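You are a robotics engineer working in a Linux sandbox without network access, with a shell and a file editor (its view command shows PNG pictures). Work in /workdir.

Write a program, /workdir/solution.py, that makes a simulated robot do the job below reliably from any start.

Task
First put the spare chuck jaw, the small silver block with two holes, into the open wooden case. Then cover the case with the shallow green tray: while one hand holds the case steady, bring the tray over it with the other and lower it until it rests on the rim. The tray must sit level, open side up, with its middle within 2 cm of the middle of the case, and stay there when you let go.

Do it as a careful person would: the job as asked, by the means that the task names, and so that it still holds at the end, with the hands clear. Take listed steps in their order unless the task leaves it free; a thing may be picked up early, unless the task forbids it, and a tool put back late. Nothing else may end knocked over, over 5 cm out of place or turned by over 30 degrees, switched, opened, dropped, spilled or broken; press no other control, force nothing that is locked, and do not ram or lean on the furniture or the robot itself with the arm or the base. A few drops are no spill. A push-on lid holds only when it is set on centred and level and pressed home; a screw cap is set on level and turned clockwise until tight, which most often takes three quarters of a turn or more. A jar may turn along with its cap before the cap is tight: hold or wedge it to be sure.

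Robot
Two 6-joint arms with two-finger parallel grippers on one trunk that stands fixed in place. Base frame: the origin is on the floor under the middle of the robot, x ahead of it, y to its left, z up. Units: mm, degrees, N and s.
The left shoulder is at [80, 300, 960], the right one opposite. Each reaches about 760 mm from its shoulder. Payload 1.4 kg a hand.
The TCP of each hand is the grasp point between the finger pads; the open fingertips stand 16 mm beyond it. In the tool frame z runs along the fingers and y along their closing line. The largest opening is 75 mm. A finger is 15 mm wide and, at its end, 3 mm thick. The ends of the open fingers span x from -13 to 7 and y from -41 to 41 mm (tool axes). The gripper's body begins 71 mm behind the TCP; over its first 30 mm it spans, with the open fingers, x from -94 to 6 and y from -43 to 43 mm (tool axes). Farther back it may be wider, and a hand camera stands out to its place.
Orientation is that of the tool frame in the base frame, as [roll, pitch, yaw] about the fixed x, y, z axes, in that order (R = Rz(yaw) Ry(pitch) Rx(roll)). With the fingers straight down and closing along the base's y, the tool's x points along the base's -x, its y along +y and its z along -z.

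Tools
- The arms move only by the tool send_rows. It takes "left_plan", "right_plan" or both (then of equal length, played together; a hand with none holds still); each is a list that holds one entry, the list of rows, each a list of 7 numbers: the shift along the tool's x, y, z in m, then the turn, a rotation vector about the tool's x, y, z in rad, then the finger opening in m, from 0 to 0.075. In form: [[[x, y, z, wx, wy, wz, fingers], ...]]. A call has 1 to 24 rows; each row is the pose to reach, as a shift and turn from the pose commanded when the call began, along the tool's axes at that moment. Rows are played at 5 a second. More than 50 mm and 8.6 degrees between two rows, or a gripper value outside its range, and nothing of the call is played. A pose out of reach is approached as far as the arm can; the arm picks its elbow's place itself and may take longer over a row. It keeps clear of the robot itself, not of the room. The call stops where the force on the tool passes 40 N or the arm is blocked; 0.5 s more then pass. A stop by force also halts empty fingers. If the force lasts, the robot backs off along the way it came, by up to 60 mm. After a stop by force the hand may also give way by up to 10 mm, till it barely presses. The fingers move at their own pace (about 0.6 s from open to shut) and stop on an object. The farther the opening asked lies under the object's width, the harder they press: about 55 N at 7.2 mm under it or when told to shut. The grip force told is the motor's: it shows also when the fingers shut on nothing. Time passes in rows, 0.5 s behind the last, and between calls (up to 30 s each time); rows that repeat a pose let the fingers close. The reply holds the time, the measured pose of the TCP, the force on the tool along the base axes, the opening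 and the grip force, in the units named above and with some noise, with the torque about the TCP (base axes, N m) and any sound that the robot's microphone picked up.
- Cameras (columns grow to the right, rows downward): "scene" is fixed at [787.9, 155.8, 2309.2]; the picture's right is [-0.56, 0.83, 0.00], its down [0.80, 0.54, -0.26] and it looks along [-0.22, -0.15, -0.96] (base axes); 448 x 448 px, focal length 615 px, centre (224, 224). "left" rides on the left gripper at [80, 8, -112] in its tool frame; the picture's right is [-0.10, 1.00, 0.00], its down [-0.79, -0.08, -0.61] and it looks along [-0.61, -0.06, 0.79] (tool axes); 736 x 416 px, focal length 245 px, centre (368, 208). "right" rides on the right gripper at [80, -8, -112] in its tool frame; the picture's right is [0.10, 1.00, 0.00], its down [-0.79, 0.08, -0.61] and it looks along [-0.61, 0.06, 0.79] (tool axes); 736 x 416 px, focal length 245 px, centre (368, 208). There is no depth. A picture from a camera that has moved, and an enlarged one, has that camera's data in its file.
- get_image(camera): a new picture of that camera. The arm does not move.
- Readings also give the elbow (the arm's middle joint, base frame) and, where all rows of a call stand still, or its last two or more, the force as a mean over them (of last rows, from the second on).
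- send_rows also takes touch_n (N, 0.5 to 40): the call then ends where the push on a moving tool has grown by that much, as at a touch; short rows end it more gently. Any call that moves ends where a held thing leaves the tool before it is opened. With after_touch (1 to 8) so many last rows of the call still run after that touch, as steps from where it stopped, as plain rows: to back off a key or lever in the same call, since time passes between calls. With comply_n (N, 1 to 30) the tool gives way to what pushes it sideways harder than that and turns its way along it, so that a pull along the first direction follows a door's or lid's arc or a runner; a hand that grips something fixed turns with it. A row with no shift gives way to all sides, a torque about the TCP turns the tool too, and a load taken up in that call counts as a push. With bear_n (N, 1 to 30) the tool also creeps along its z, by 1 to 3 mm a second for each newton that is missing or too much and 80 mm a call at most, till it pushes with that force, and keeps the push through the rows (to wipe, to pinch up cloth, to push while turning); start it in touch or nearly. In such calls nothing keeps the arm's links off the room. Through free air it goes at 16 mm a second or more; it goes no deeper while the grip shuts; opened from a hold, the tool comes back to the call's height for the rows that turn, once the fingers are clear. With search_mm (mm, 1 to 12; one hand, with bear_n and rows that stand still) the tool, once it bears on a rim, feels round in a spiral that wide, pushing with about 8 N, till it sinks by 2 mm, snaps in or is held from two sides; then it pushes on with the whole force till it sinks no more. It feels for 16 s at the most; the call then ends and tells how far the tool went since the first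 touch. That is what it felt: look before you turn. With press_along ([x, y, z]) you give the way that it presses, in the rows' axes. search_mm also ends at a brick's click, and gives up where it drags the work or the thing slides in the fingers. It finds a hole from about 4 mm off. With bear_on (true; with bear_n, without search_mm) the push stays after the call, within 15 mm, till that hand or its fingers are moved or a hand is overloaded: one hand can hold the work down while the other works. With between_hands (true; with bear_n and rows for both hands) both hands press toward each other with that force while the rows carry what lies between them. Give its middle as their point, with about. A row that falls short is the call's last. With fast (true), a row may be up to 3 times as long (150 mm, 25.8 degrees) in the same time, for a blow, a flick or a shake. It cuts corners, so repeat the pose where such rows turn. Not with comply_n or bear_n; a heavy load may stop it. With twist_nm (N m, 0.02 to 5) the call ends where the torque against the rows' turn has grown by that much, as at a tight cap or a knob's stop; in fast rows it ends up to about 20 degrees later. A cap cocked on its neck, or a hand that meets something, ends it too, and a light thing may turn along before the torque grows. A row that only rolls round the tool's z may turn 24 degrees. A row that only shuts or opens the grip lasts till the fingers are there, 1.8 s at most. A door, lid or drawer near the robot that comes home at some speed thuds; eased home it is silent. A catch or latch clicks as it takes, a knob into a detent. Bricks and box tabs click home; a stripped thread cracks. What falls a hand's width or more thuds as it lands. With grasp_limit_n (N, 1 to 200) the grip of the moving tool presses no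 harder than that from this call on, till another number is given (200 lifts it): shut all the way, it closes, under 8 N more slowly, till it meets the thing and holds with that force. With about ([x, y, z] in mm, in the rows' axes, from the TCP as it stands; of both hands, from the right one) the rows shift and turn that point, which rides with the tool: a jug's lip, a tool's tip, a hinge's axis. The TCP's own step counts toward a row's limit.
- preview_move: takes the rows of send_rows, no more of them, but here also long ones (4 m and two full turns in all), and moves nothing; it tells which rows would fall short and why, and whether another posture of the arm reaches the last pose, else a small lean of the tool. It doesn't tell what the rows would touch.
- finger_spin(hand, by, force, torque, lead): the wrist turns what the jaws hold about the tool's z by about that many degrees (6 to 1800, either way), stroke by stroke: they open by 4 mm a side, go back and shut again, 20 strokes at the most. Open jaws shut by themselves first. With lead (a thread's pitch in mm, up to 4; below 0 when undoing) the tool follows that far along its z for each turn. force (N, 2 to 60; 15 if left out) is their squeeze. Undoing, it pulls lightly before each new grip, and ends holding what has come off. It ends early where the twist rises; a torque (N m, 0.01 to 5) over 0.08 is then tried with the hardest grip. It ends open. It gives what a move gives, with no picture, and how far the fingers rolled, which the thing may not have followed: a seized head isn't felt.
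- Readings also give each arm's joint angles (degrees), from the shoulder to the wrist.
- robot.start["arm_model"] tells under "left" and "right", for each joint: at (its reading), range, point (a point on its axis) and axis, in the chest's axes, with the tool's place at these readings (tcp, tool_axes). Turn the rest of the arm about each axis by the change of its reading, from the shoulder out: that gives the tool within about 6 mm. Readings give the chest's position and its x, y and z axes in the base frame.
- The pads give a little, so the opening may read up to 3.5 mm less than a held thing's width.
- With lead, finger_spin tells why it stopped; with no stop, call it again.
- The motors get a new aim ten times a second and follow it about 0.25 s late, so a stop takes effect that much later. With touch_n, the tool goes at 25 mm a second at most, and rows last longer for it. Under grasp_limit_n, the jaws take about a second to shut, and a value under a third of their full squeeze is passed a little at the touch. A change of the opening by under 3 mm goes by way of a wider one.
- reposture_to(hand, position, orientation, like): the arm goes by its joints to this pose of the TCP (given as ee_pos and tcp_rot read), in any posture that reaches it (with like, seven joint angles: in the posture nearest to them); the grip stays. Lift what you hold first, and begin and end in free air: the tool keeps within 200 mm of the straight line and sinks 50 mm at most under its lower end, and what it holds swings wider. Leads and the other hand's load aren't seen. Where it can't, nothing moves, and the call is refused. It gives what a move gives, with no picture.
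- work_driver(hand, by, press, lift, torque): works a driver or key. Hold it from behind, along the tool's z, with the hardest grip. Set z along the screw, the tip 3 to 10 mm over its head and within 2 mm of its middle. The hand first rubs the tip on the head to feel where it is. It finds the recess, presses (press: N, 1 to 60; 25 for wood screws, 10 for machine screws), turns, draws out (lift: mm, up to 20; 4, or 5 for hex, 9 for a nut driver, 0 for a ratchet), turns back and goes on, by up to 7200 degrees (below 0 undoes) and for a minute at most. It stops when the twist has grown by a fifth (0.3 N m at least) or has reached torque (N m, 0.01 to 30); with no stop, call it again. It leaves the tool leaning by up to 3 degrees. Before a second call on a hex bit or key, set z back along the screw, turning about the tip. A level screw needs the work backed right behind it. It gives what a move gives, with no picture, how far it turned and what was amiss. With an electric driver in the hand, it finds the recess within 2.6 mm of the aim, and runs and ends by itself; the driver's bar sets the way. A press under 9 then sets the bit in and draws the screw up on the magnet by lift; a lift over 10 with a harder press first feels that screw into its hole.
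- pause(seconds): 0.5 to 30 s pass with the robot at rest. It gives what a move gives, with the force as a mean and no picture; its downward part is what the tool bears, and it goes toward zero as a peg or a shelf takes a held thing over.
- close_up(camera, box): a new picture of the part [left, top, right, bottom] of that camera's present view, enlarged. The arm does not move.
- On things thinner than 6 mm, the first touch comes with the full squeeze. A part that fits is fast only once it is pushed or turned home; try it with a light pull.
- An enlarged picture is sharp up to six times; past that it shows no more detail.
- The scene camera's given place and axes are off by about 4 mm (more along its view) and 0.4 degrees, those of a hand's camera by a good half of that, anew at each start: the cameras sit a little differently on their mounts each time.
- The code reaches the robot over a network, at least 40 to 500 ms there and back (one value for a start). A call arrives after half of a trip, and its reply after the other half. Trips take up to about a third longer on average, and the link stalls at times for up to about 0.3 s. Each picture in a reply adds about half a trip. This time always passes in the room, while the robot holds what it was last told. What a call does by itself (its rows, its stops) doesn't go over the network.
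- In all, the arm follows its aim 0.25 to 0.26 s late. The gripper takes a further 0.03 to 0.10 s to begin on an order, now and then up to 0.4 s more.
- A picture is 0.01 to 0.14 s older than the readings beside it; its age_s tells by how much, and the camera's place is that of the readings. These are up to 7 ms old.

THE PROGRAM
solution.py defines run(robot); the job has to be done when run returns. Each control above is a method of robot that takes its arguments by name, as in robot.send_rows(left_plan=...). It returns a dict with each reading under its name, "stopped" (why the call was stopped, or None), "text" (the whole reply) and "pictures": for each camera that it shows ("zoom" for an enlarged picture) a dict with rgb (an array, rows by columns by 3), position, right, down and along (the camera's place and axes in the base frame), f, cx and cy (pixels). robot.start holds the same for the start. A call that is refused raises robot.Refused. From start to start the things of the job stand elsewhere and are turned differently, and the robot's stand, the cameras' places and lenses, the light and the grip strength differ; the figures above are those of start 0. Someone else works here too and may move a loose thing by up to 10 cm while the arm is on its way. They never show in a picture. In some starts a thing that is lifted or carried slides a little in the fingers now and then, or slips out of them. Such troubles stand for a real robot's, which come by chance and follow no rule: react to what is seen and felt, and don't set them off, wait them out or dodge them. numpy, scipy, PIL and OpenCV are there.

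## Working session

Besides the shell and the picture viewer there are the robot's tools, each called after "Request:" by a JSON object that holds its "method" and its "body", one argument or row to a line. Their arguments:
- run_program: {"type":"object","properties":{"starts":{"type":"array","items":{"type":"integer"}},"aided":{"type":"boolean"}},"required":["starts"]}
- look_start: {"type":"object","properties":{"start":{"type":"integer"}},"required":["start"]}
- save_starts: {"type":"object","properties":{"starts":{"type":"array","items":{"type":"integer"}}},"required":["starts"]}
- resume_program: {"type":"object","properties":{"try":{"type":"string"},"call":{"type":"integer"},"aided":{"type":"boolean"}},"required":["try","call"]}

Start 0 reads:
time: 0.0
left_ee_pos: [395.7, 303.0, 886.6]
left_tcp_rot: [179.7, -0.4, 179.9]
left_force: [-0.5, 1.3, -0.4]
left_wrist_torque: [0.02, 0.0, 0.05]
left_grip_width: 74.9
left_gripper_force: 0.1
left_joint angles: [-0.3, 26.7, 0.0, 93.0, 60.7, 90.3, -0.3]
left_elbow: [199.2, 301.0, 1196.2]
right_ee_pos: [294.9, -566.6, 887.5]
right_tcp_rot: [-179.0, 0.0, 179.9]
right_force: [-0.4, -0.5, 0.5]
right_wrist_torque: [0.03, 0.0, 0.0]
right_grip_width: 74.9
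right_gripper_force: 0.1
right_joint angles: [-43.4, 27.0, 0.0, 92.3, 60.0, 90.7, -43.3]
right_elbow: [162.1, -396.1, 1195.0]
chest position: [-0.0, 0.3, 959.9]
chest axes: [[1.0, 0.0, 0.0], [0.0, 1.0, 0.0], [0.0, 0.0, 1.0]]
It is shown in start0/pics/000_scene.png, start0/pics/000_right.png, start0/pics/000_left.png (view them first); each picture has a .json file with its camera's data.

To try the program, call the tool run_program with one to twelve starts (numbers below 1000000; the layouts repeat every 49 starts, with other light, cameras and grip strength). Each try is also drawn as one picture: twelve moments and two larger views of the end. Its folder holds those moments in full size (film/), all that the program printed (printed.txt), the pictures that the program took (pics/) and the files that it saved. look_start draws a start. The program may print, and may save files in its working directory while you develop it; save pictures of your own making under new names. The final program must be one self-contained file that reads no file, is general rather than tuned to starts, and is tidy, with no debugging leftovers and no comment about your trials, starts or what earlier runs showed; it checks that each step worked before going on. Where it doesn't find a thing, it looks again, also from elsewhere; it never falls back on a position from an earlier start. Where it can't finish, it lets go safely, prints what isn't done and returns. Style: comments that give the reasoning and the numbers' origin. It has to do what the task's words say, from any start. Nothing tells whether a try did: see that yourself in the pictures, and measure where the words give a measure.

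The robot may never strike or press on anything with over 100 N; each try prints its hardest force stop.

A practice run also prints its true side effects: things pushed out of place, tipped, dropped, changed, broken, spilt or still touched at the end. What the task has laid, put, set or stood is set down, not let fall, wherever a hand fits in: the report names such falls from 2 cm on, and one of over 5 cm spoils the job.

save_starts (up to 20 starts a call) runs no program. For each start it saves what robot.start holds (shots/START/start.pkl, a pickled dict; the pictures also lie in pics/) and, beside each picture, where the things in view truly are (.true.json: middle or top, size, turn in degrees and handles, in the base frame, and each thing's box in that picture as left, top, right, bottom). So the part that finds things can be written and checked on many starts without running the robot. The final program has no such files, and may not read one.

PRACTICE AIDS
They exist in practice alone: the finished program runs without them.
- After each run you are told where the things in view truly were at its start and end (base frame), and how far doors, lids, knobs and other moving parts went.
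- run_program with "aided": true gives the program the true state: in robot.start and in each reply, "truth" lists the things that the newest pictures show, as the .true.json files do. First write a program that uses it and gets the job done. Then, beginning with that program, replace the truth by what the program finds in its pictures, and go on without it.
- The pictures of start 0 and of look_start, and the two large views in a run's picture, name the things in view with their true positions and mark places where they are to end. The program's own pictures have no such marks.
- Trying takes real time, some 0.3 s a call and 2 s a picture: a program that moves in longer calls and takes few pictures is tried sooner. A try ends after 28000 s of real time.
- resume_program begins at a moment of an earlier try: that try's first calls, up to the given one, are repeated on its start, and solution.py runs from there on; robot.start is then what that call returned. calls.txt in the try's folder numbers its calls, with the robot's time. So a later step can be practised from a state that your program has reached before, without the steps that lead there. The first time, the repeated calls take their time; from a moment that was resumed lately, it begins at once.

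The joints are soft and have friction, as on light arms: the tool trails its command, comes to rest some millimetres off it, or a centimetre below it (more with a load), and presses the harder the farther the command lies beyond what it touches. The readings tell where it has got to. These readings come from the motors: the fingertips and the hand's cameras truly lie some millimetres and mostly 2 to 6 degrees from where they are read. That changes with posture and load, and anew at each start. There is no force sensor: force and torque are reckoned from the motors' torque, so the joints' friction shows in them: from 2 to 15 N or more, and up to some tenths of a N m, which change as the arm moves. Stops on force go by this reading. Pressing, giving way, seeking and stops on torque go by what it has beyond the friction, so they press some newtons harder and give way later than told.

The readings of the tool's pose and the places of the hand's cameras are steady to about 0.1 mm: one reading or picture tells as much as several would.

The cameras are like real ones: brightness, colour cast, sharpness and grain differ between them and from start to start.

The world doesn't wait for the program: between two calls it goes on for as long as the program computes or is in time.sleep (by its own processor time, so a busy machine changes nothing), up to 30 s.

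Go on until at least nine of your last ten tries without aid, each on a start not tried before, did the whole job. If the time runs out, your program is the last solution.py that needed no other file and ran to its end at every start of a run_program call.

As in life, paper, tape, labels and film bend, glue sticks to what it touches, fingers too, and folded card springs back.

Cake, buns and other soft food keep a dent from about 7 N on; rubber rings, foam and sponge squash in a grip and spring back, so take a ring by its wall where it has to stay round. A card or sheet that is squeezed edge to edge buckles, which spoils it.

```bash
cd /workdir; ls -laR . | head -50; cat start0/pics/*.json; nproc; free -g; python3 -V
```

```text
.:
total 16
drwxr-xr-x  4 agent agent 4096 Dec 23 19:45 .
drwxr-xr-x 22 root  root  4096 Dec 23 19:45 ..
drwxr-xr-x  2 agent agent 4096 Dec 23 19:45 pics
drwxr-xr-x  3 agent agent 4096 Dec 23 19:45 start0

./pics:
total 8
drwxr-xr-x 2 agent agent 4096 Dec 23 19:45 .
drwxr-xr-x 4 agent agent 4096 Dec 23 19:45 ..

./start0:
total 12
drwxr-xr-x 3 agent agent 4096 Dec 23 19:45 .
drwxr-xr-x 4 agent agent 4096 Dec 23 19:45 ..
drwxr-xr-x 2 agent agent 4096 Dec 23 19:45 pics

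./start0/pics:
total 1060
drwxr-xr-x 2 agent agent   4096 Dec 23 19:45 .
drwxr-xr-x 3 agent agent   4096 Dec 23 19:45 ..
-rw-r--r-- 1 agent agent    196 Jan  1  1970 000_left.json
-rw-r--r-- 1 agent agent 413146 Jan  1  1970 000_left.png
-rw-r--r-- 1 agent agent    198 Jan  1  1970 000_right.json
-rw-r--r-- 1 agent agent 343714 Jan  1  1970 000_right.png
-rw-r--r-- 1 agent agent    196 Jan  1  1970 000_scene.json
-rw-r--r-- 1 agent agent 305832 Jan  1  1970 000_scene.png
{"position": [318.3, 310.2, 998.4], "right": [0.0986, 0.9951, 0.0051], "down": [0.7913, -0.0816, 0.6061], "along": [0.6036, -0.0556, -0.7954], "f": 244.9, "cx": 368.0, "cy": 208.0, "age_s": 0.022}{"position": [215.5, -571.7, 1000.6], "right": [-0.0955, 0.9953, -0.0169], "down": [0.7868, 0.0859, 0.6112], "along": [0.6098, 0.0452, -0.7913], "f": 244.9, "cx": 368.0, "cy": 208.0, "age_s": 0.044}{"position": [787.9, 155.8, 2309.2], "right": [-0.5628, 0.8266, 0.0], "down": [0.7974, 0.5429, -0.2633], "along": [-0.2176, -0.1482, -0.9647], "f": 615.4, "cx": 224.0, "cy": 224.0, "age_s": 0.043}2
               total        used        free      shared  buff/cache   available
Mem:               3           0           3           0           0           3
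Swap:              0           0           0
Python 3.13.15
```

View /workdir/start0/pics/000_scene.png

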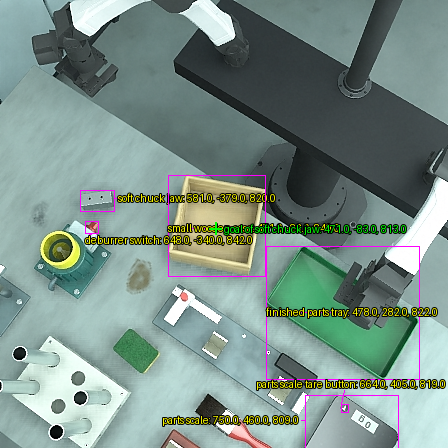

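View /workdir/start0/pics/000_right.png

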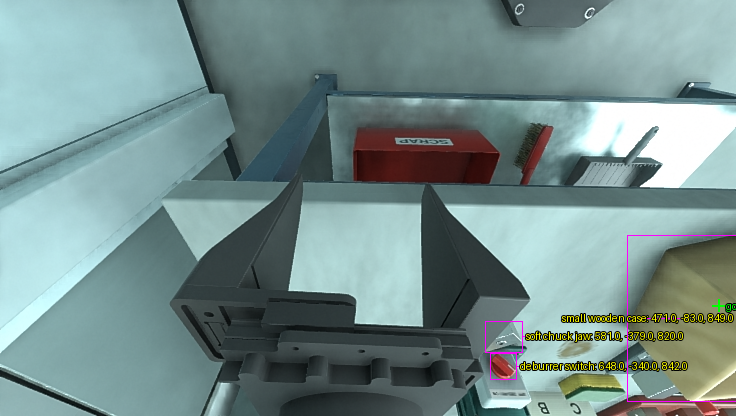

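View /workdir/start0/pics/000_left.png

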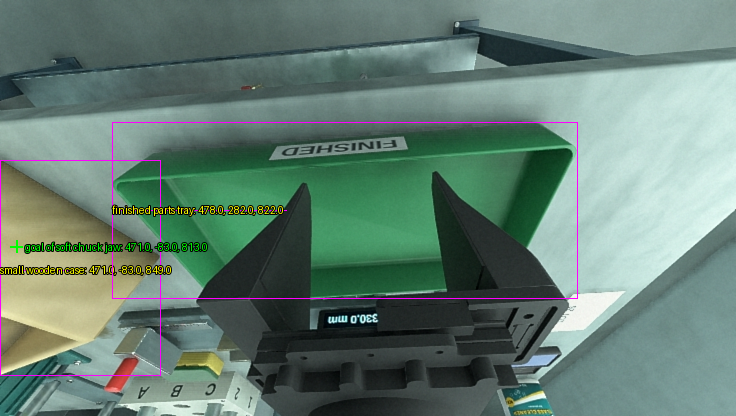

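Request:
{"method": "save_starts", "body": {
  "starts": [0,1,2,3,4,5,6,7,8,9,10,11,12,13,14,15,16,17,18,19]
}}

```text
shots/0: start.pkl, pics/000_scene.true.json, pics/000_right.true.json, pics/000_left.true.json
shots/1: start.pkl, pics/000_scene.true.json, pics/000_right.true.json, pics/000_left.true.json
shots/2: start.pkl, pics/000_scene.true.json, pics/000_right.true.json, pics/000_left.true.json
shots/3: start.pkl, pics/000_scene.true.json, pics/000_right.true.json, pics/000_left.true.json
shots/4: start.pkl, pics/000_scene.true.json, pics/000_right.true.json, pics/000_left.true.json
shots/5: start.pkl, pics/000_scene.true.json, pics/000_right.true.json, pics/000_left.true.json
shots/6: start.pkl, pics/000_scene.true.json, pics/000_right.true.json, pics/000_left.true.json
shots/7: start.pkl, pics/000_scene.true.json, pics/000_right.true.json, pics/000_left.true.json
shots/8: start.pkl, pics/000_scene.true.json, pics/000_right.true.json, pics/000_left.true.json
shots/9: start.pkl, pics/000_scene.true.json, pics/000_right.true.json, pics/000_left.true.json
shots/10: start.pkl, pics/000_scene.true.json, pics/000_right.true.json, pics/000_left.true.json
shots/11: start.pkl, pics/000_scene.true.json, pics/000_right.true.json, pics/000_left.true.json
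shots/12: start.pkl, pics/000_scene.true.json, pics/000_right.true.json, pics/000_left.true.json
shots/13: start.pkl, pics/000_scene.true.json, pics/000_right.true.json, pics/000_left.true.json
shots/14: start.pkl, pics/000_scene.true.json, pics/000_right.true.json, pics/000_left.true.json
shots/15: start.pkl, pics/000_scene.true.json, pics/000_right.true.json, pics/000_left.true.json
shots/16: start.pkl, pics/000_scene.true.json, pics/000_right.true.json, pics/000_left.true.json
shots/17: start.pkl, pics/000_scene.true.json, pics/000_right.true.json, pics/000_left.true.json
shots/18: start.pkl, pics/000_scene.true.json, pics/000_right.true.json, pics/000_left.true.json
shots/19: start.pkl, pics/000_scene.true.json, pics/000_right.true.json, pics/000_left.true.json
```

```bash
cd /workdir; ls shots/0 shots/0/pics; cat shots/0/pics/000_scene.true.json; echo; python3 -c "
import pickle
s=pickle.load(open('shots/0/start.pkl','rb'))
for k,v in s.items():
    if k=='pictures':
        for c,p in v.items(): print(c,{a:(b if a!='rgb' else b.shape) for a,b in p.items()})
    else: print(k,':',v)
"
```

```text
shots/0:
pics
start.pkl

shots/0/pics:
000_left.json
000_left.png
000_left.true.json
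000_right.json
000_right.png
000_right.true.json
000_scene.json
000_scene.png
000_scene.true.json
{"time_s": 0.0, "things": [{"name": "soft chuck jaw", "centre": [581.0, -379.0, 820.0], "size": [78.0, 32.0, 40.0], "yaw": 132.0, "tilt": 0, "foot_top_z": [800.0, 840.0], "box": [80, 190, 114, 211]}, {"name": "small wooden case", "centre": [471.0, -83.0, 849.0], "size": [200.0, 200.0, 98.0], "yaw": -67.0, "tilt": 0, "foot_top_z": [800.0, 898.0], "box": [168, 175, 265, 276]}, {"name": "finished parts tray", "centre": [478.0, 282.0, 822.0], "size": [330.0, 170.0, 45.0], "yaw": -90.0, "tilt": 0, "foot_top_z": [800.0, 845.0], "box": [266, 246, 419, 379]}, {"name": "parts scale tare button", "centre": [664.0, 405.0, 819.0], "handles": [[664.0, 405.0, 821.0]], "moves": "slides", "axis": [0.0, 0.0, -1.0], "now": -0.0, "shut_open": [0.0, 2.0], "box": [341, 404, 348, 412]}, {"name": "parts scale", "centre": [750.0, 460.0, 809.0], "size": [170.0, 220.0, 18.0], "yaw": -90.0, "tilt": 0, "foot_top_z": [800.0, 818.0], "box": [305, 395, 398, 448]}, {"name": "deburrer switch", "centre": [648.0, -340.0, 842.0], "handles": [[641.0, -340.0, 842.0]], "moves": "turns", "axis": [1.0, 0.0, 0.0], "pivot": [658.0, -340.0, 842.0], "now": -40.0, "shut_open": [-40.0, 40.0], "box": [85, 221, 98, 233]}]}
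stopped : None
text : time: 0.0
left_ee_pos: [395.7, 303.0, 886.6]
left_tcp_rot: [179.7, -0.4, 179.9]
left_force: [-0.5, 1.3, -0.4]
left_wrist_torque: [0.02, 0.0, 0.05]
left_grip_width: 74.9
left_gripper_force: 0.1
left_joint angles: [-0.3, 26.7, 0.0, 93.0, 60.7, 90.3, -0.3]
left_elbow: [199.2, 301.0, 1196.2]
right_ee_pos: [294.9, -566.6, 887.5]
right_tcp_rot: [-179.0, 0.0, 179.9]
right_force: [-0.4, -0.5, 0.5]
right_wrist_torque: [0.03, 0.0, 0.0]
right_grip_width: 74.9
right_gripper_force: 0.1
right_joint angles: [-43.4, 27.0, 0.0, 92.3, 60.0, 90.7, -43.3]
right_elbow: [162.1, -396.1, 1195.0]
chest position: [-0.0, 0.3, 959.9]
chest axes: [[1.0, 0.0, 0.0], [0.0, 1.0, 0.0], [0.0, 0.0, 1.0]]
time : 0.0
left_ee_pos : [395.7, 303.0, 886.6]
left_tcp_rot : [179.7, -0.4, 179.9]
left_force : [-0.5, 1.3, -0.4]
left_wrist_torque : [0.02, 0.0, 0.05]
left_grip_width : 74.9
left_gripper_force : 0.1
left_joint angles : [-0.3, 26.7, 0.0, 93.0, 60.7, 90.3, -0.3]
left_elbow : [199.2, 301.0, 1196.2]
right_ee_pos : [294.9, -566.6, 887.5]
right_tcp_rot : [-179.0, 0.0, 179.9]
right_force : [-0.4, -0.5, 0.5]
right_wrist_torque : [0.03, 0.0, 0.0]
right_grip_width : 74.9
right_gripper_force : 0.1
right_joint angles : [-43.4, 27.0, 0.0, 92.3, 60.0, 90.7, -43.3]
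right_elbow : [162.1, -396.1, 1195.0]
chest position : [-0.0, 0.3, 959.9]
chest axes : [[1.0, 0.0, 0.0], [0.0, 1.0, 0.0], [0.0, 0.0, 1.0]]
scene {'position': array([ 787.9,  155.8, 2309.2]), 'right': array([-0.5628,  0.8266,  0.    ]), 'down': array([ 0.7974,  0.5429, -0.2633]), 'along': array([-0.2176, -0.1482, -0.9647]), 'f': 615.4, 'cx': 224.0, 'cy': 224.0, 'age_s': 0.043, 'rgb': (448, 448, 3)}
right {'position': array([ 215.5, -571.7, 1000.6]), 'right': array([-0.0955,  0.9953, -0.0169]), 'down': array([0.7868, 0.0859, 0.6112]), 'along': array([ 0.6098,  0.0452, -0.7913]), 'f': 244.9, 'cx': 368.0, 'cy': 208.0, 'age_s': 0.044, 'rgb': (416, 736, 3)}
left {'position': array([318.3, 310.2, 998.4]), 'right': array([0.0986, 0.9951, 0.0051]), 'down': array([ 0.7913, -0.0816,  0.6061]), 'along': array([ 0.6036, -0.0556, -0.7954]), 'f': 244.9, 'cx': 368.0, 'cy': 208.0, 'age_s': 0.022, 'rgb': (416, 736, 3)}
arm_model : {'left': {'at': [-0.28, 26.73, 0.0, 92.98, 60.69, 90.34, -0.35], 'range': [[-148.0, 173.0], [-88.0, 118.0], [0.0, 0.0], [2.0, 175.0], [-88.0, 88.0], [2.0, 178.0], [-118.0, 118.0]], 'point': [[60.0, 300.0, -40.9], [80.0, 300.1, 0.0], [80.0, 300.1, 0.0], [198.7, 300.7, 235.8], [441.3, 301.9, 166.5], [480.2, 302.1, 92.2], [440.5, 302.1, 57.2]], 'axis': [[0.0, 0.0, -1.0], [-0.0049, 1.0, 0.0], [0.0, 0.0, 0.0], [-0.0049, 1.0, 0.0], [-0.0049, 1.0, 0.0], [1.0, 0.0049, -0.0071], [0.0071, -0.0059, 1.0]], 'slides': [False, False, False, False, False, False, False], 'tcp': [395.6, 302.9, -73.5], 'tool_axes': [[-1.0, 0.0011, 0.0071], [0.0012, 1.0, 0.0058], [-0.0071, 0.0059, -1.0]]}, 'right': {'at': [-43.43, 26.99, 0.0, 92.28, 60.03, 90.69, -43.33], 'range': [[-148.0, 173.0], [-88.0, 118.0], [0.0, 0.0], [2.0, 175.0], [-88.0, 88.0], [2.0, 178.0], [-118.0, 118.0]], 'point': [[60.0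, -300.0, -40.9], [74.5, -313.7, 0.0], [74.5, -313.7, 0.0], [161.5, -396.1, 235.3], [338.1, -563.2, 167.8], [367.4, -591.0, 94.3], [338.7, -564.4, 58.5]], 'axis': [[0.0, 0.0, 1.0], [0.6875, 0.7262, 0.0], [0.0, 0.0, 0.0], [0.6875, 0.7262, 0.0], [0.6875, 0.7262, 0.0], [-0.7262, 0.6874, -0.0123], [0.0007, -0.0172, -0.9999]], 'slides': [False, False, False, False, False, False, False], 'tcp': [294.8, -566.6, -72.5], 'tool_axes': [[-1.0, 0.0018, -0.0007], [0.0018, 0.9999, -0.0172], [0.0007, -0.0172, -0.9999]]}}
```

Request:
{"method": "save_starts", "body": {
  "starts": [20,21,22,23,24,25,26,27,28,29,30,31,32,33,34,35,36,37,38,39]
}}

```text
shots/20: start.pkl, pics/000_scene.true.json, pics/000_right.true.json, pics/000_left.true.json
shots/21: start.pkl, pics/000_scene.true.json, pics/000_right.true.json, pics/000_left.true.json
shots/22: start.pkl, pics/000_scene.true.json, pics/000_right.true.json, pics/000_left.true.json
shots/23: start.pkl, pics/000_scene.true.json, pics/000_right.true.json, pics/000_left.true.json
shots/24: start.pkl, pics/000_scene.true.json, pics/000_right.true.json, pics/000_left.true.json
shots/25: start.pkl, pics/000_scene.true.json, pics/000_right.true.json, pics/000_left.true.json
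shots/26: start.pkl, pics/000_scene.true.json, pics/000_right.true.json, pics/000_left.true.json
shots/27: start.pkl, pics/000_scene.true.json, pics/000_right.true.json, pics/000_left.true.json
shots/28: start.pkl, pics/000_scene.true.json, pics/000_right.true.json, pics/000_left.true.json
shots/29: start.pkl, pics/000_scene.true.json, pics/000_right.true.json, pics/000_left.true.json
shots/30: start.pkl, pics/000_scene.true.json, pics/000_right.true.json, pics/000_left.true.json
shots/31: start.pkl, pics/000_scene.true.json, pics/000_right.true.json, pics/000_left.true.json
shots/32: start.pkl, pics/000_scene.true.json, pics/000_right.true.json, pics/000_left.true.json
shots/33: start.pkl, pics/000_scene.true.json, pics/000_right.true.json, pics/000_left.true.json
shots/34: start.pkl, pics/000_scene.true.json, pics/000_right.true.json, pics/000_left.true.json
shots/35: start.pkl, pics/000_scene.true.json, pics/000_right.true.json, pics/000_left.true.json
shots/36: start.pkl, pics/000_scene.true.json, pics/000_right.true.json, pics/000_left.true.json
shots/37: start.pkl, pics/000_scene.true.json, pics/000_right.true.json, pics/000_left.true.json
shots/38: start.pkl, pics/000_scene.true.json, pics/000_right.true.json, pics/000_left.true.json
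shots/39: start.pkl, pics/000_scene.true.json, pics/000_right.true.json, pics/000_left.true.json
```

Request:
{"method": "save_starts", "body": {
  "starts": [40,41,42,43,44,45,46,47,48]
}}

```text
shots/40: start.pkl, pics/000_scene.true.json, pics/000_right.true.json, pics/000_left.true.json
shots/41: start.pkl, pics/000_scene.true.json, pics/000_right.true.json, pics/000_left.true.json
shots/42: start.pkl, pics/000_scene.true.json, pics/000_right.true.json, pics/000_left.true.json
shots/43: start.pkl, pics/000_scene.true.json, pics/000_right.true.json, pics/000_left.true.json
shots/44: start.pkl, pics/000_scene.true.json, pics/000_right.true.json, pics/000_left.true.json
shots/45: start.pkl, pics/000_scene.true.json, pics/000_right.true.json, pics/000_left.true.json
shots/46: start.pkl, pics/000_scene.true.json, pics/000_right.true.json, pics/000_left.true.json
shots/47: start.pkl, pics/000_scene.true.json, pics/000_right.true.json, pics/000_left.true.json
shots/48: start.pkl, pics/000_scene.true.json, pics/000_right.true.json, pics/000_left.true.json
```

```bash
cd /workdir; cat > dev_list.py <<'E'
import pickle,json,numpy as np
from PIL import Image, ImageDraw
for i in range(49):
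    s=pickle.load(open(f'shots/{i}/start.pkl','rb'))
    T={}
    for c in ['scene','left','right']:
        for t in json.load(open(f'shots/{i}/pics/000_{c}.true.json'))['things']: T.setdefault(t['name'],t)
    o=f'{i:2d} '
    for n in ['soft chuck jaw','small wooden case','finished parts tray']:
        t=T.get(n)
        o+= f"{n[:4]} {[int(v) for v in t['centre']]} {[int(v) for v in t['size']]} y{t['yaw']:.0f} | " if t else f'{n} none |'
    o+=f"L{np.round(s['left_ee_pos']).astype(int)} R{np.round(s['right_ee_pos']).astype(int)} ch{s['chest position']}"
    print(o)
    #print([k for k in T])
for k in range(0,49,12):
    W=Image.new('RGB',(448*4,448*3))
    for j,i in enumerate(range(k,min(49,k+12))):
        s=pickle.load(open(f'shots/{i}/start.pkl','rb'))
        im=Image.fromarray(s['pictures']['scene']['rgb']); ImageDraw.Draw(im).text((5,5),str(i),fill=(255,255,0))
        W.paste(im,(448*(j%4),448*(j//4)))
    W.save(f'pics/sheet{k}.png')
E
python3 dev_list.py
```

```text
 0 soft [581, -379, 820] [78, 32, 40] y132 | smal [471, -83, 849] [200, 200, 98] y-67 | fini [478, 282, 822] [330, 170, 45] y-90 | L[396 303 887] R[ 295 -567  888] ch[-0.0, 0.3, 959.9]
 1 soft [530, -326, 820] [78, 32, 40] y55 | smal [471, -45, 849] [200, 200, 98] y-21 | fini [464, 275, 822] [330, 170, 45] y-90 | L[398 302 886] R[ 310 -552  887] ch[-0.1, -0.2, 960.2]
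 2 soft [564, -333, 820] [78, 32, 40] y-174 | smal [538, -54, 849] [200, 200, 98] y-96 | fini [548, 311, 822] [330, 170, 45] y-90 | L[397 300 893] R[ 313 -551  891] ch[0.0, -0.1, 959.9]
 3 soft [529, -252, 820] [78, 32, 40] y121 | smal [379, -137, 849] [200, 200, 98] y179 | fini [392, 252, 822] [330, 170, 45] y-90 | L[398 299 886] R[ 398 -299  885] ch[0.1, -0.2, 960.1]
 4 soft [411, -80, 820] [78, 32, 40] y55 | smal [482, 130, 849] [200, 200, 98] y172 | fini [543, 495, 822] [330, 170, 45] y-90 | L[397 298 885] R[ 394 -299  884] ch[0.1, 0.0, 960.1]
 5 soft [531, -288, 820] [78, 32, 40] y-41 | smal [424, -108, 849] [200, 200, 98] y-176 | fini [464, 244, 822] [330, 170, 45] y-90 | L[399 300 886] R[ 291 -573  888] ch[-0.1, 0.1, 959.9]
 6 soft [497, -58, 820] [78, 32, 40] y170 | smal [440, 113, 849] [200, 200, 98] y-180 | fini [358, 517, 822] [330, 170, 45] y-90 | L[396 300 885] R[ 398 -297  884] ch[-0.1, -0.0, 960.1]
 7 soft [450, -242, 820] [78, 32, 40] y-12 | smal [433, 41, 849] [200, 200, 98] y45 | fini [450, 473, 822] [330, 170, 45] y-90 | L[397 302 886] R[ 398 -301  884] ch[-0.0, 0.0, 960.1]
 8 soft [515, -276, 820] [78, 32, 40] y27 | smal [454, 22, 849] [200, 200, 98] y72 | fini [371, 401, 822] [330, 170, 45] y-90 | L[396 297 886] R[ 348 -511  887] ch[0.0, 0.2, 960.1]
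 9 soft [507, -85, 820] [78, 32, 40] y79 | smal [376, 103, 849] [200, 200, 98] y13 | fini [355, 490, 822] [330, 170, 45] y-90 | L[397 299 885] R[ 398 -297  884] ch[0.1, -0.1, 960.0]
10 soft [467, -201, 820] [78, 32, 40] y52 | smal [467, -17, 849] [200, 200, 98] y-10 | fini [423, 416, 822] [330, 170, 45] y-90 | L[397 300 885] R[ 397 -302  884] ch[-0.1, -0.0, 960.1]
11 soft [463, -354, 820] [78, 32, 40] y37 | smal [507, -140, 849] [200, 200, 98] y92 | fini [462, 321, 822] [330, 170, 45] y-90 | L[399 303 887] R[ 398 -303  885] ch[-0.0, 0.1, 960.0]
12 soft [363, -120, 820] [78, 32, 40] y-64 | smal [453, 120, 849] [200, 200, 98] y81 | fini [390, 431, 822] [330, 170, 45] y-90 | L[397 299 885] R[ 396 -301  884] ch[-0.2, -0.0, 959.9]
13 soft [498, -241, 820] [78, 32, 40] y-115 | smal [518, -33, 849] [200, 200, 98] y6 | fini [487, 295, 822] [330, 170, 45] y-90 | L[398 300 885] R[ 397 -303  884] ch[-0.0, 0.0, 959.9]
14 soft [393, -323, 820] [78, 32, 40] y84 | smal [454, -35, 849] [200, 200, 98] y161 | fini [387, 372, 822] [330, 170, 45] y-90 | L[398 302 886] R[ 399 -304  885] ch[0.0, -0.1, 960.0]
15 soft [593, -209, 820] [78, 32, 40] y15 | smal [450, -41, 849] [200, 200, 98] y-179 | fini [436, 282, 822] [330, 170, 45] y-90 | L[397 301 884] R[ 397 -303  884] ch[0.1, 0.1, 959.9]
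16 soft [359, -72, 820] [78, 32, 40] y-61 | smal [375, 133, 849] [200, 200, 98] y109 | fini [337, 483, 822] [330, 170, 45] y-90 | L[307 303 885] R[ 396 -300  884] ch[-0.0, 0.1, 960.0]
17 soft [419, -221, 820] [78, 32, 40] y-147 | smal [439, 25, 849] [200, 200, 98] y6 | fini [399, 479, 822] [330, 170, 45] y-90 | L[400 300 885] R[ 398 -301  885] ch[-0.2, 0.1, 960.1]
18 soft [539, -132, 820] [78, 32, 40] y-11 | smal [464, 92, 849] [200, 200, 98] y-100 | fini [483, 533, 822] [330, 170, 45] y-90 | L[396 302 886] R[ 396 -302  884] ch[-0.0, 0.1, 960.1]
19 soft [546, -124, 820] [78, 32, 40] y-150 | smal [434, 102, 849] [200, 200, 98] y-68 | fini [415, 429, 822] [330, 170, 45] y-90 | L[399 300 885] R[ 397 -298  884] ch[-0.0, 0.1, 960.0]
20 soft [349, -152, 820] [78, 32, 40] y142 | smal [397, 104, 849] [200, 200, 98] y-42 | fini [421, 494, 822] [330, 170, 45] y-90 | L[398 300 885] R[ 398 -299  884] ch[0.2, 0.2, 960.0]
21 soft [574, -193, 820] [78, 32, 40] y-167 | smal [498, -34, 849] [200, 200, 98] y86 | fini [429, 348, 822] [330, 170, 45] y-90 | L[399 299 885] R[ 397 -299  884] ch[0.2, 0.0, 959.9]
22 soft [531, -276, 820] [78, 32, 40] y53 | smal [473, -75, 849] [200, 200, 98] y12 | fini [446, 287, 822] [330, 170, 45] y-90 | L[397 301 886] R[ 397 -299  884] ch[-0.2, -0.1, 960.1]
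23 soft [610, -56, 820] [78, 32, 40] y-112 | smal [401, 82, 849] [200, 200, 98] y-78 | fini [407, 494, 822] [330, 170, 45] y-90 | L[401 298 890] R[ 399 -299  885] ch[-0.0, -0.0, 960.0]
24 soft [506, -286, 820] [78, 32, 40] y42 | smal [398, -111, 849] [200, 200, 98] y-173 | fini [350, 239, 822] [330, 170, 45] y-90 | L[397 300 886] R[ 282 -575  888] ch[-0.1, -0.2, 959.8]
25 soft [525, -195, 820] [78, 32, 40] y28 | smal [456, 90, 849] [200, 200, 98] y-180 | fini [404, 432, 822] [330, 170, 45] y-90 | L[399 298 886] R[ 400 -300  884] ch[-0.1, 0.0, 960.0]
26 soft [375, -123, 820] [78, 32, 40] y-38 | smal [448, 82, 849] [200, 200, 98] y168 | fini [489, 417, 822] [330, 170, 45] y-90 | L[397 303 885] R[ 394 -298  884] ch[0.0, -0.1, 960.0]
27 soft [449, -209, 820] [78, 32, 40] y163 | smal [459, 10, 849] [200, 200, 98] y-61 | fini [422, 342, 822] [330, 170, 45] y-90 | L[394 300 890] R[ 397 -300  884] ch[0.0, 0.1, 960.0]
28 soft [481, -91, 820] [78, 32, 40] y-130 | smal [431, 190, 849] [200, 200, 98] y86 | fini [438, 543, 822] [330, 170, 45] y-90 | L[397 298 885] R[ 397 -303  884] ch[0.2, 0.1, 960.0]
29 soft [477, -84, 820] [78, 32, 40] y-172 | smal [468, 111, 849] [200, 200, 98] y13 | fini [406, 425, 822] [330, 170, 45] y-90 | L[398 300 884] R[ 396 -299  884] ch[0.0, 0.0, 960.2]
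30 soft [612, -32, 820] [78, 32, 40] y-108 | smal [443, 145, 849] [200, 200, 98] y-107 | fini [434, 465, 822] [330, 170, 45] y-90 | L[307 300 885] R[ 398 -298  884] ch[-0.0, -0.0, 959.9]
31 soft [460, -272, 820] [78, 32, 40] y8 | smal [562, -95, 849] [200, 200, 98] y-68 | fini [582, 254, 822] [330, 170, 45] y-90 | L[397 301 885] R[ 398 -302  884] ch[0.1, 0.0, 960.0]
32 soft [414, -247, 820] [78, 32, 40] y-99 | smal [462, 21, 849] [200, 200, 98] y54 | fini [413, 372, 822] [330, 170, 45] y-90 | L[397 298 885] R[ 398 -298  884] ch[0.1, -0.0, 960.0]
33 soft [410, -66, 820] [78, 32, 40] y-48 | smal [446, 152, 849] [200, 200, 98] y99 | fini [469, 470, 822] [330, 170, 45] y-90 | L[400 299 886] R[ 397 -301  884] ch[0.1, -0.1, 960.0]
34 soft [624, -67, 820] [78, 32, 40] y84 | smal [485, 108, 849] [200, 200, 98] y171 | fini [424, 484, 822] [330, 170, 45] y-90 | L[398 299 886] R[ 397 -298  885] ch[-0.0, 0.1, 959.8]
35 soft [520, -221, 820] [78, 32, 40] y154 | smal [446, 77, 849] [200, 200, 98] y90 | fini [497, 383, 822] [330, 170, 45] y-90 | L[399 300 885] R[ 394 -297  884] ch[0.0, -0.2, 960.1]
36 soft [428, 11, 820] [78, 32, 40] y13 | smal [540, 152, 849] [200, 200, 98] y-180 | fini [537, 531, 822] [330, 170, 45] y-90 | L[400 302 885] R[ 398 -303  884] ch[0.0, -0.0, 960.0]
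37 soft [619, -302, 820] [78, 32, 40] y-22 | smal [492, -36, 849] [200, 200, 98] y-3 | fini [493, 296, 822] [330, 170, 45] y-90 | L[398 300 886] R[ 398 -300  884] ch[-0.0, -0.0, 960.0]
38 soft [460, -83, 820] [78, 32, 40] y91 | smal [402, 166, 849] [200, 200, 98] y80 | fini [384, 532, 822] [330, 170, 45] y-90 | L[379 409 886] R[ 397 -300  884] ch[-0.1, 0.0, 960.0]
39 soft [452, -263, 820] [78, 32, 40] y129 | smal [534, -43, 849] [200, 200, 98] y-78 | fini [478, 306, 822] [330, 170, 45] y-90 | L[400 302 885] R[ 398 -300  884] ch[0.0, -0.1, 960.0]
40 soft [542, -291, 820] [78, 32, 40] y146 | smal [481, -76, 849] [200, 200, 98] y76 | fini [451, 347, 822] [330, 170, 45] y-90 | L[397 303 885] R[ 314 -551  887] ch[0.0, -0.0, 960.0]
41 soft [568, -70, 820] [78, 32, 40] y9 | smal [453, 124, 849] [200, 200, 98] y2 | fini [448, 526, 822] [330, 170, 45] y-90 | L[397 300 885] R[ 393 -299  885] ch[0.0, -0.1, 959.9]
42 soft [563, -48, 820] [78, 32, 40] y-133 | smal [357, 175, 849] [200, 200, 98] y-172 | fini [392, 479, 822] [330, 170, 45] y-90 | L[394 300 885] R[ 397 -300  886] ch[-0.1, 0.0, 959.8]
43 soft [489, -232, 820] [78, 32, 40] y-154 | smal [524, 50, 849] [200, 200, 98] y-160 | fini [455, 373, 822] [330, 170, 45] y-90 | L[394 301 892] R[ 397 -302  884] ch[-0.0, -0.1, 960.1]
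44 soft [626, -266, 820] [78, 32, 40] y-30 | smal [493, -97, 849] [200, 200, 98] y0 | fini [444, 244, 822] [330, 170, 45] y-90 | L[398 301 885] R[ 394 -303  884] ch[-0.1, -0.1, 960.1]
45 soft [536, -142, 820] [78, 32, 40] y112 | smal [445, 78, 849] [200, 200, 98] y-89 | fini [422, 513, 822] [330, 170, 45] y-90 | L[397 301 886] R[ 397 -300  886] ch[0.1, -0.0, 959.9]
46 soft [474, -278, 820] [78, 32, 40] y172 | smal [497, -21, 849] [200, 200, 98] y12 | fini [491, 399, 822] [330, 170, 45] y-90 | L[398 302 885] R[ 398 -302  884] ch[-0.1, -0.0, 960.1]
47 soft [564, -142, 820] [78, 32, 40] y65 | smal [540, 149, 849] [200, 200, 98] y-180 | fini [430, 455, 822] [330, 170, 45] y-90 | L[398 300 887] R[ 398 -300  886] ch[-0.2, 0.2, 960.1]
48 soft [462, -203, 820] [78, 32, 40] y-47 | smal [450, -36, 849] [200, 200, 98] y9 | fini [523, 298, 822] [330, 170, 45] y-90 | L[399 302 885] R[ 399 -303  884] ch[-0.1, 0.1, 960.2]
```

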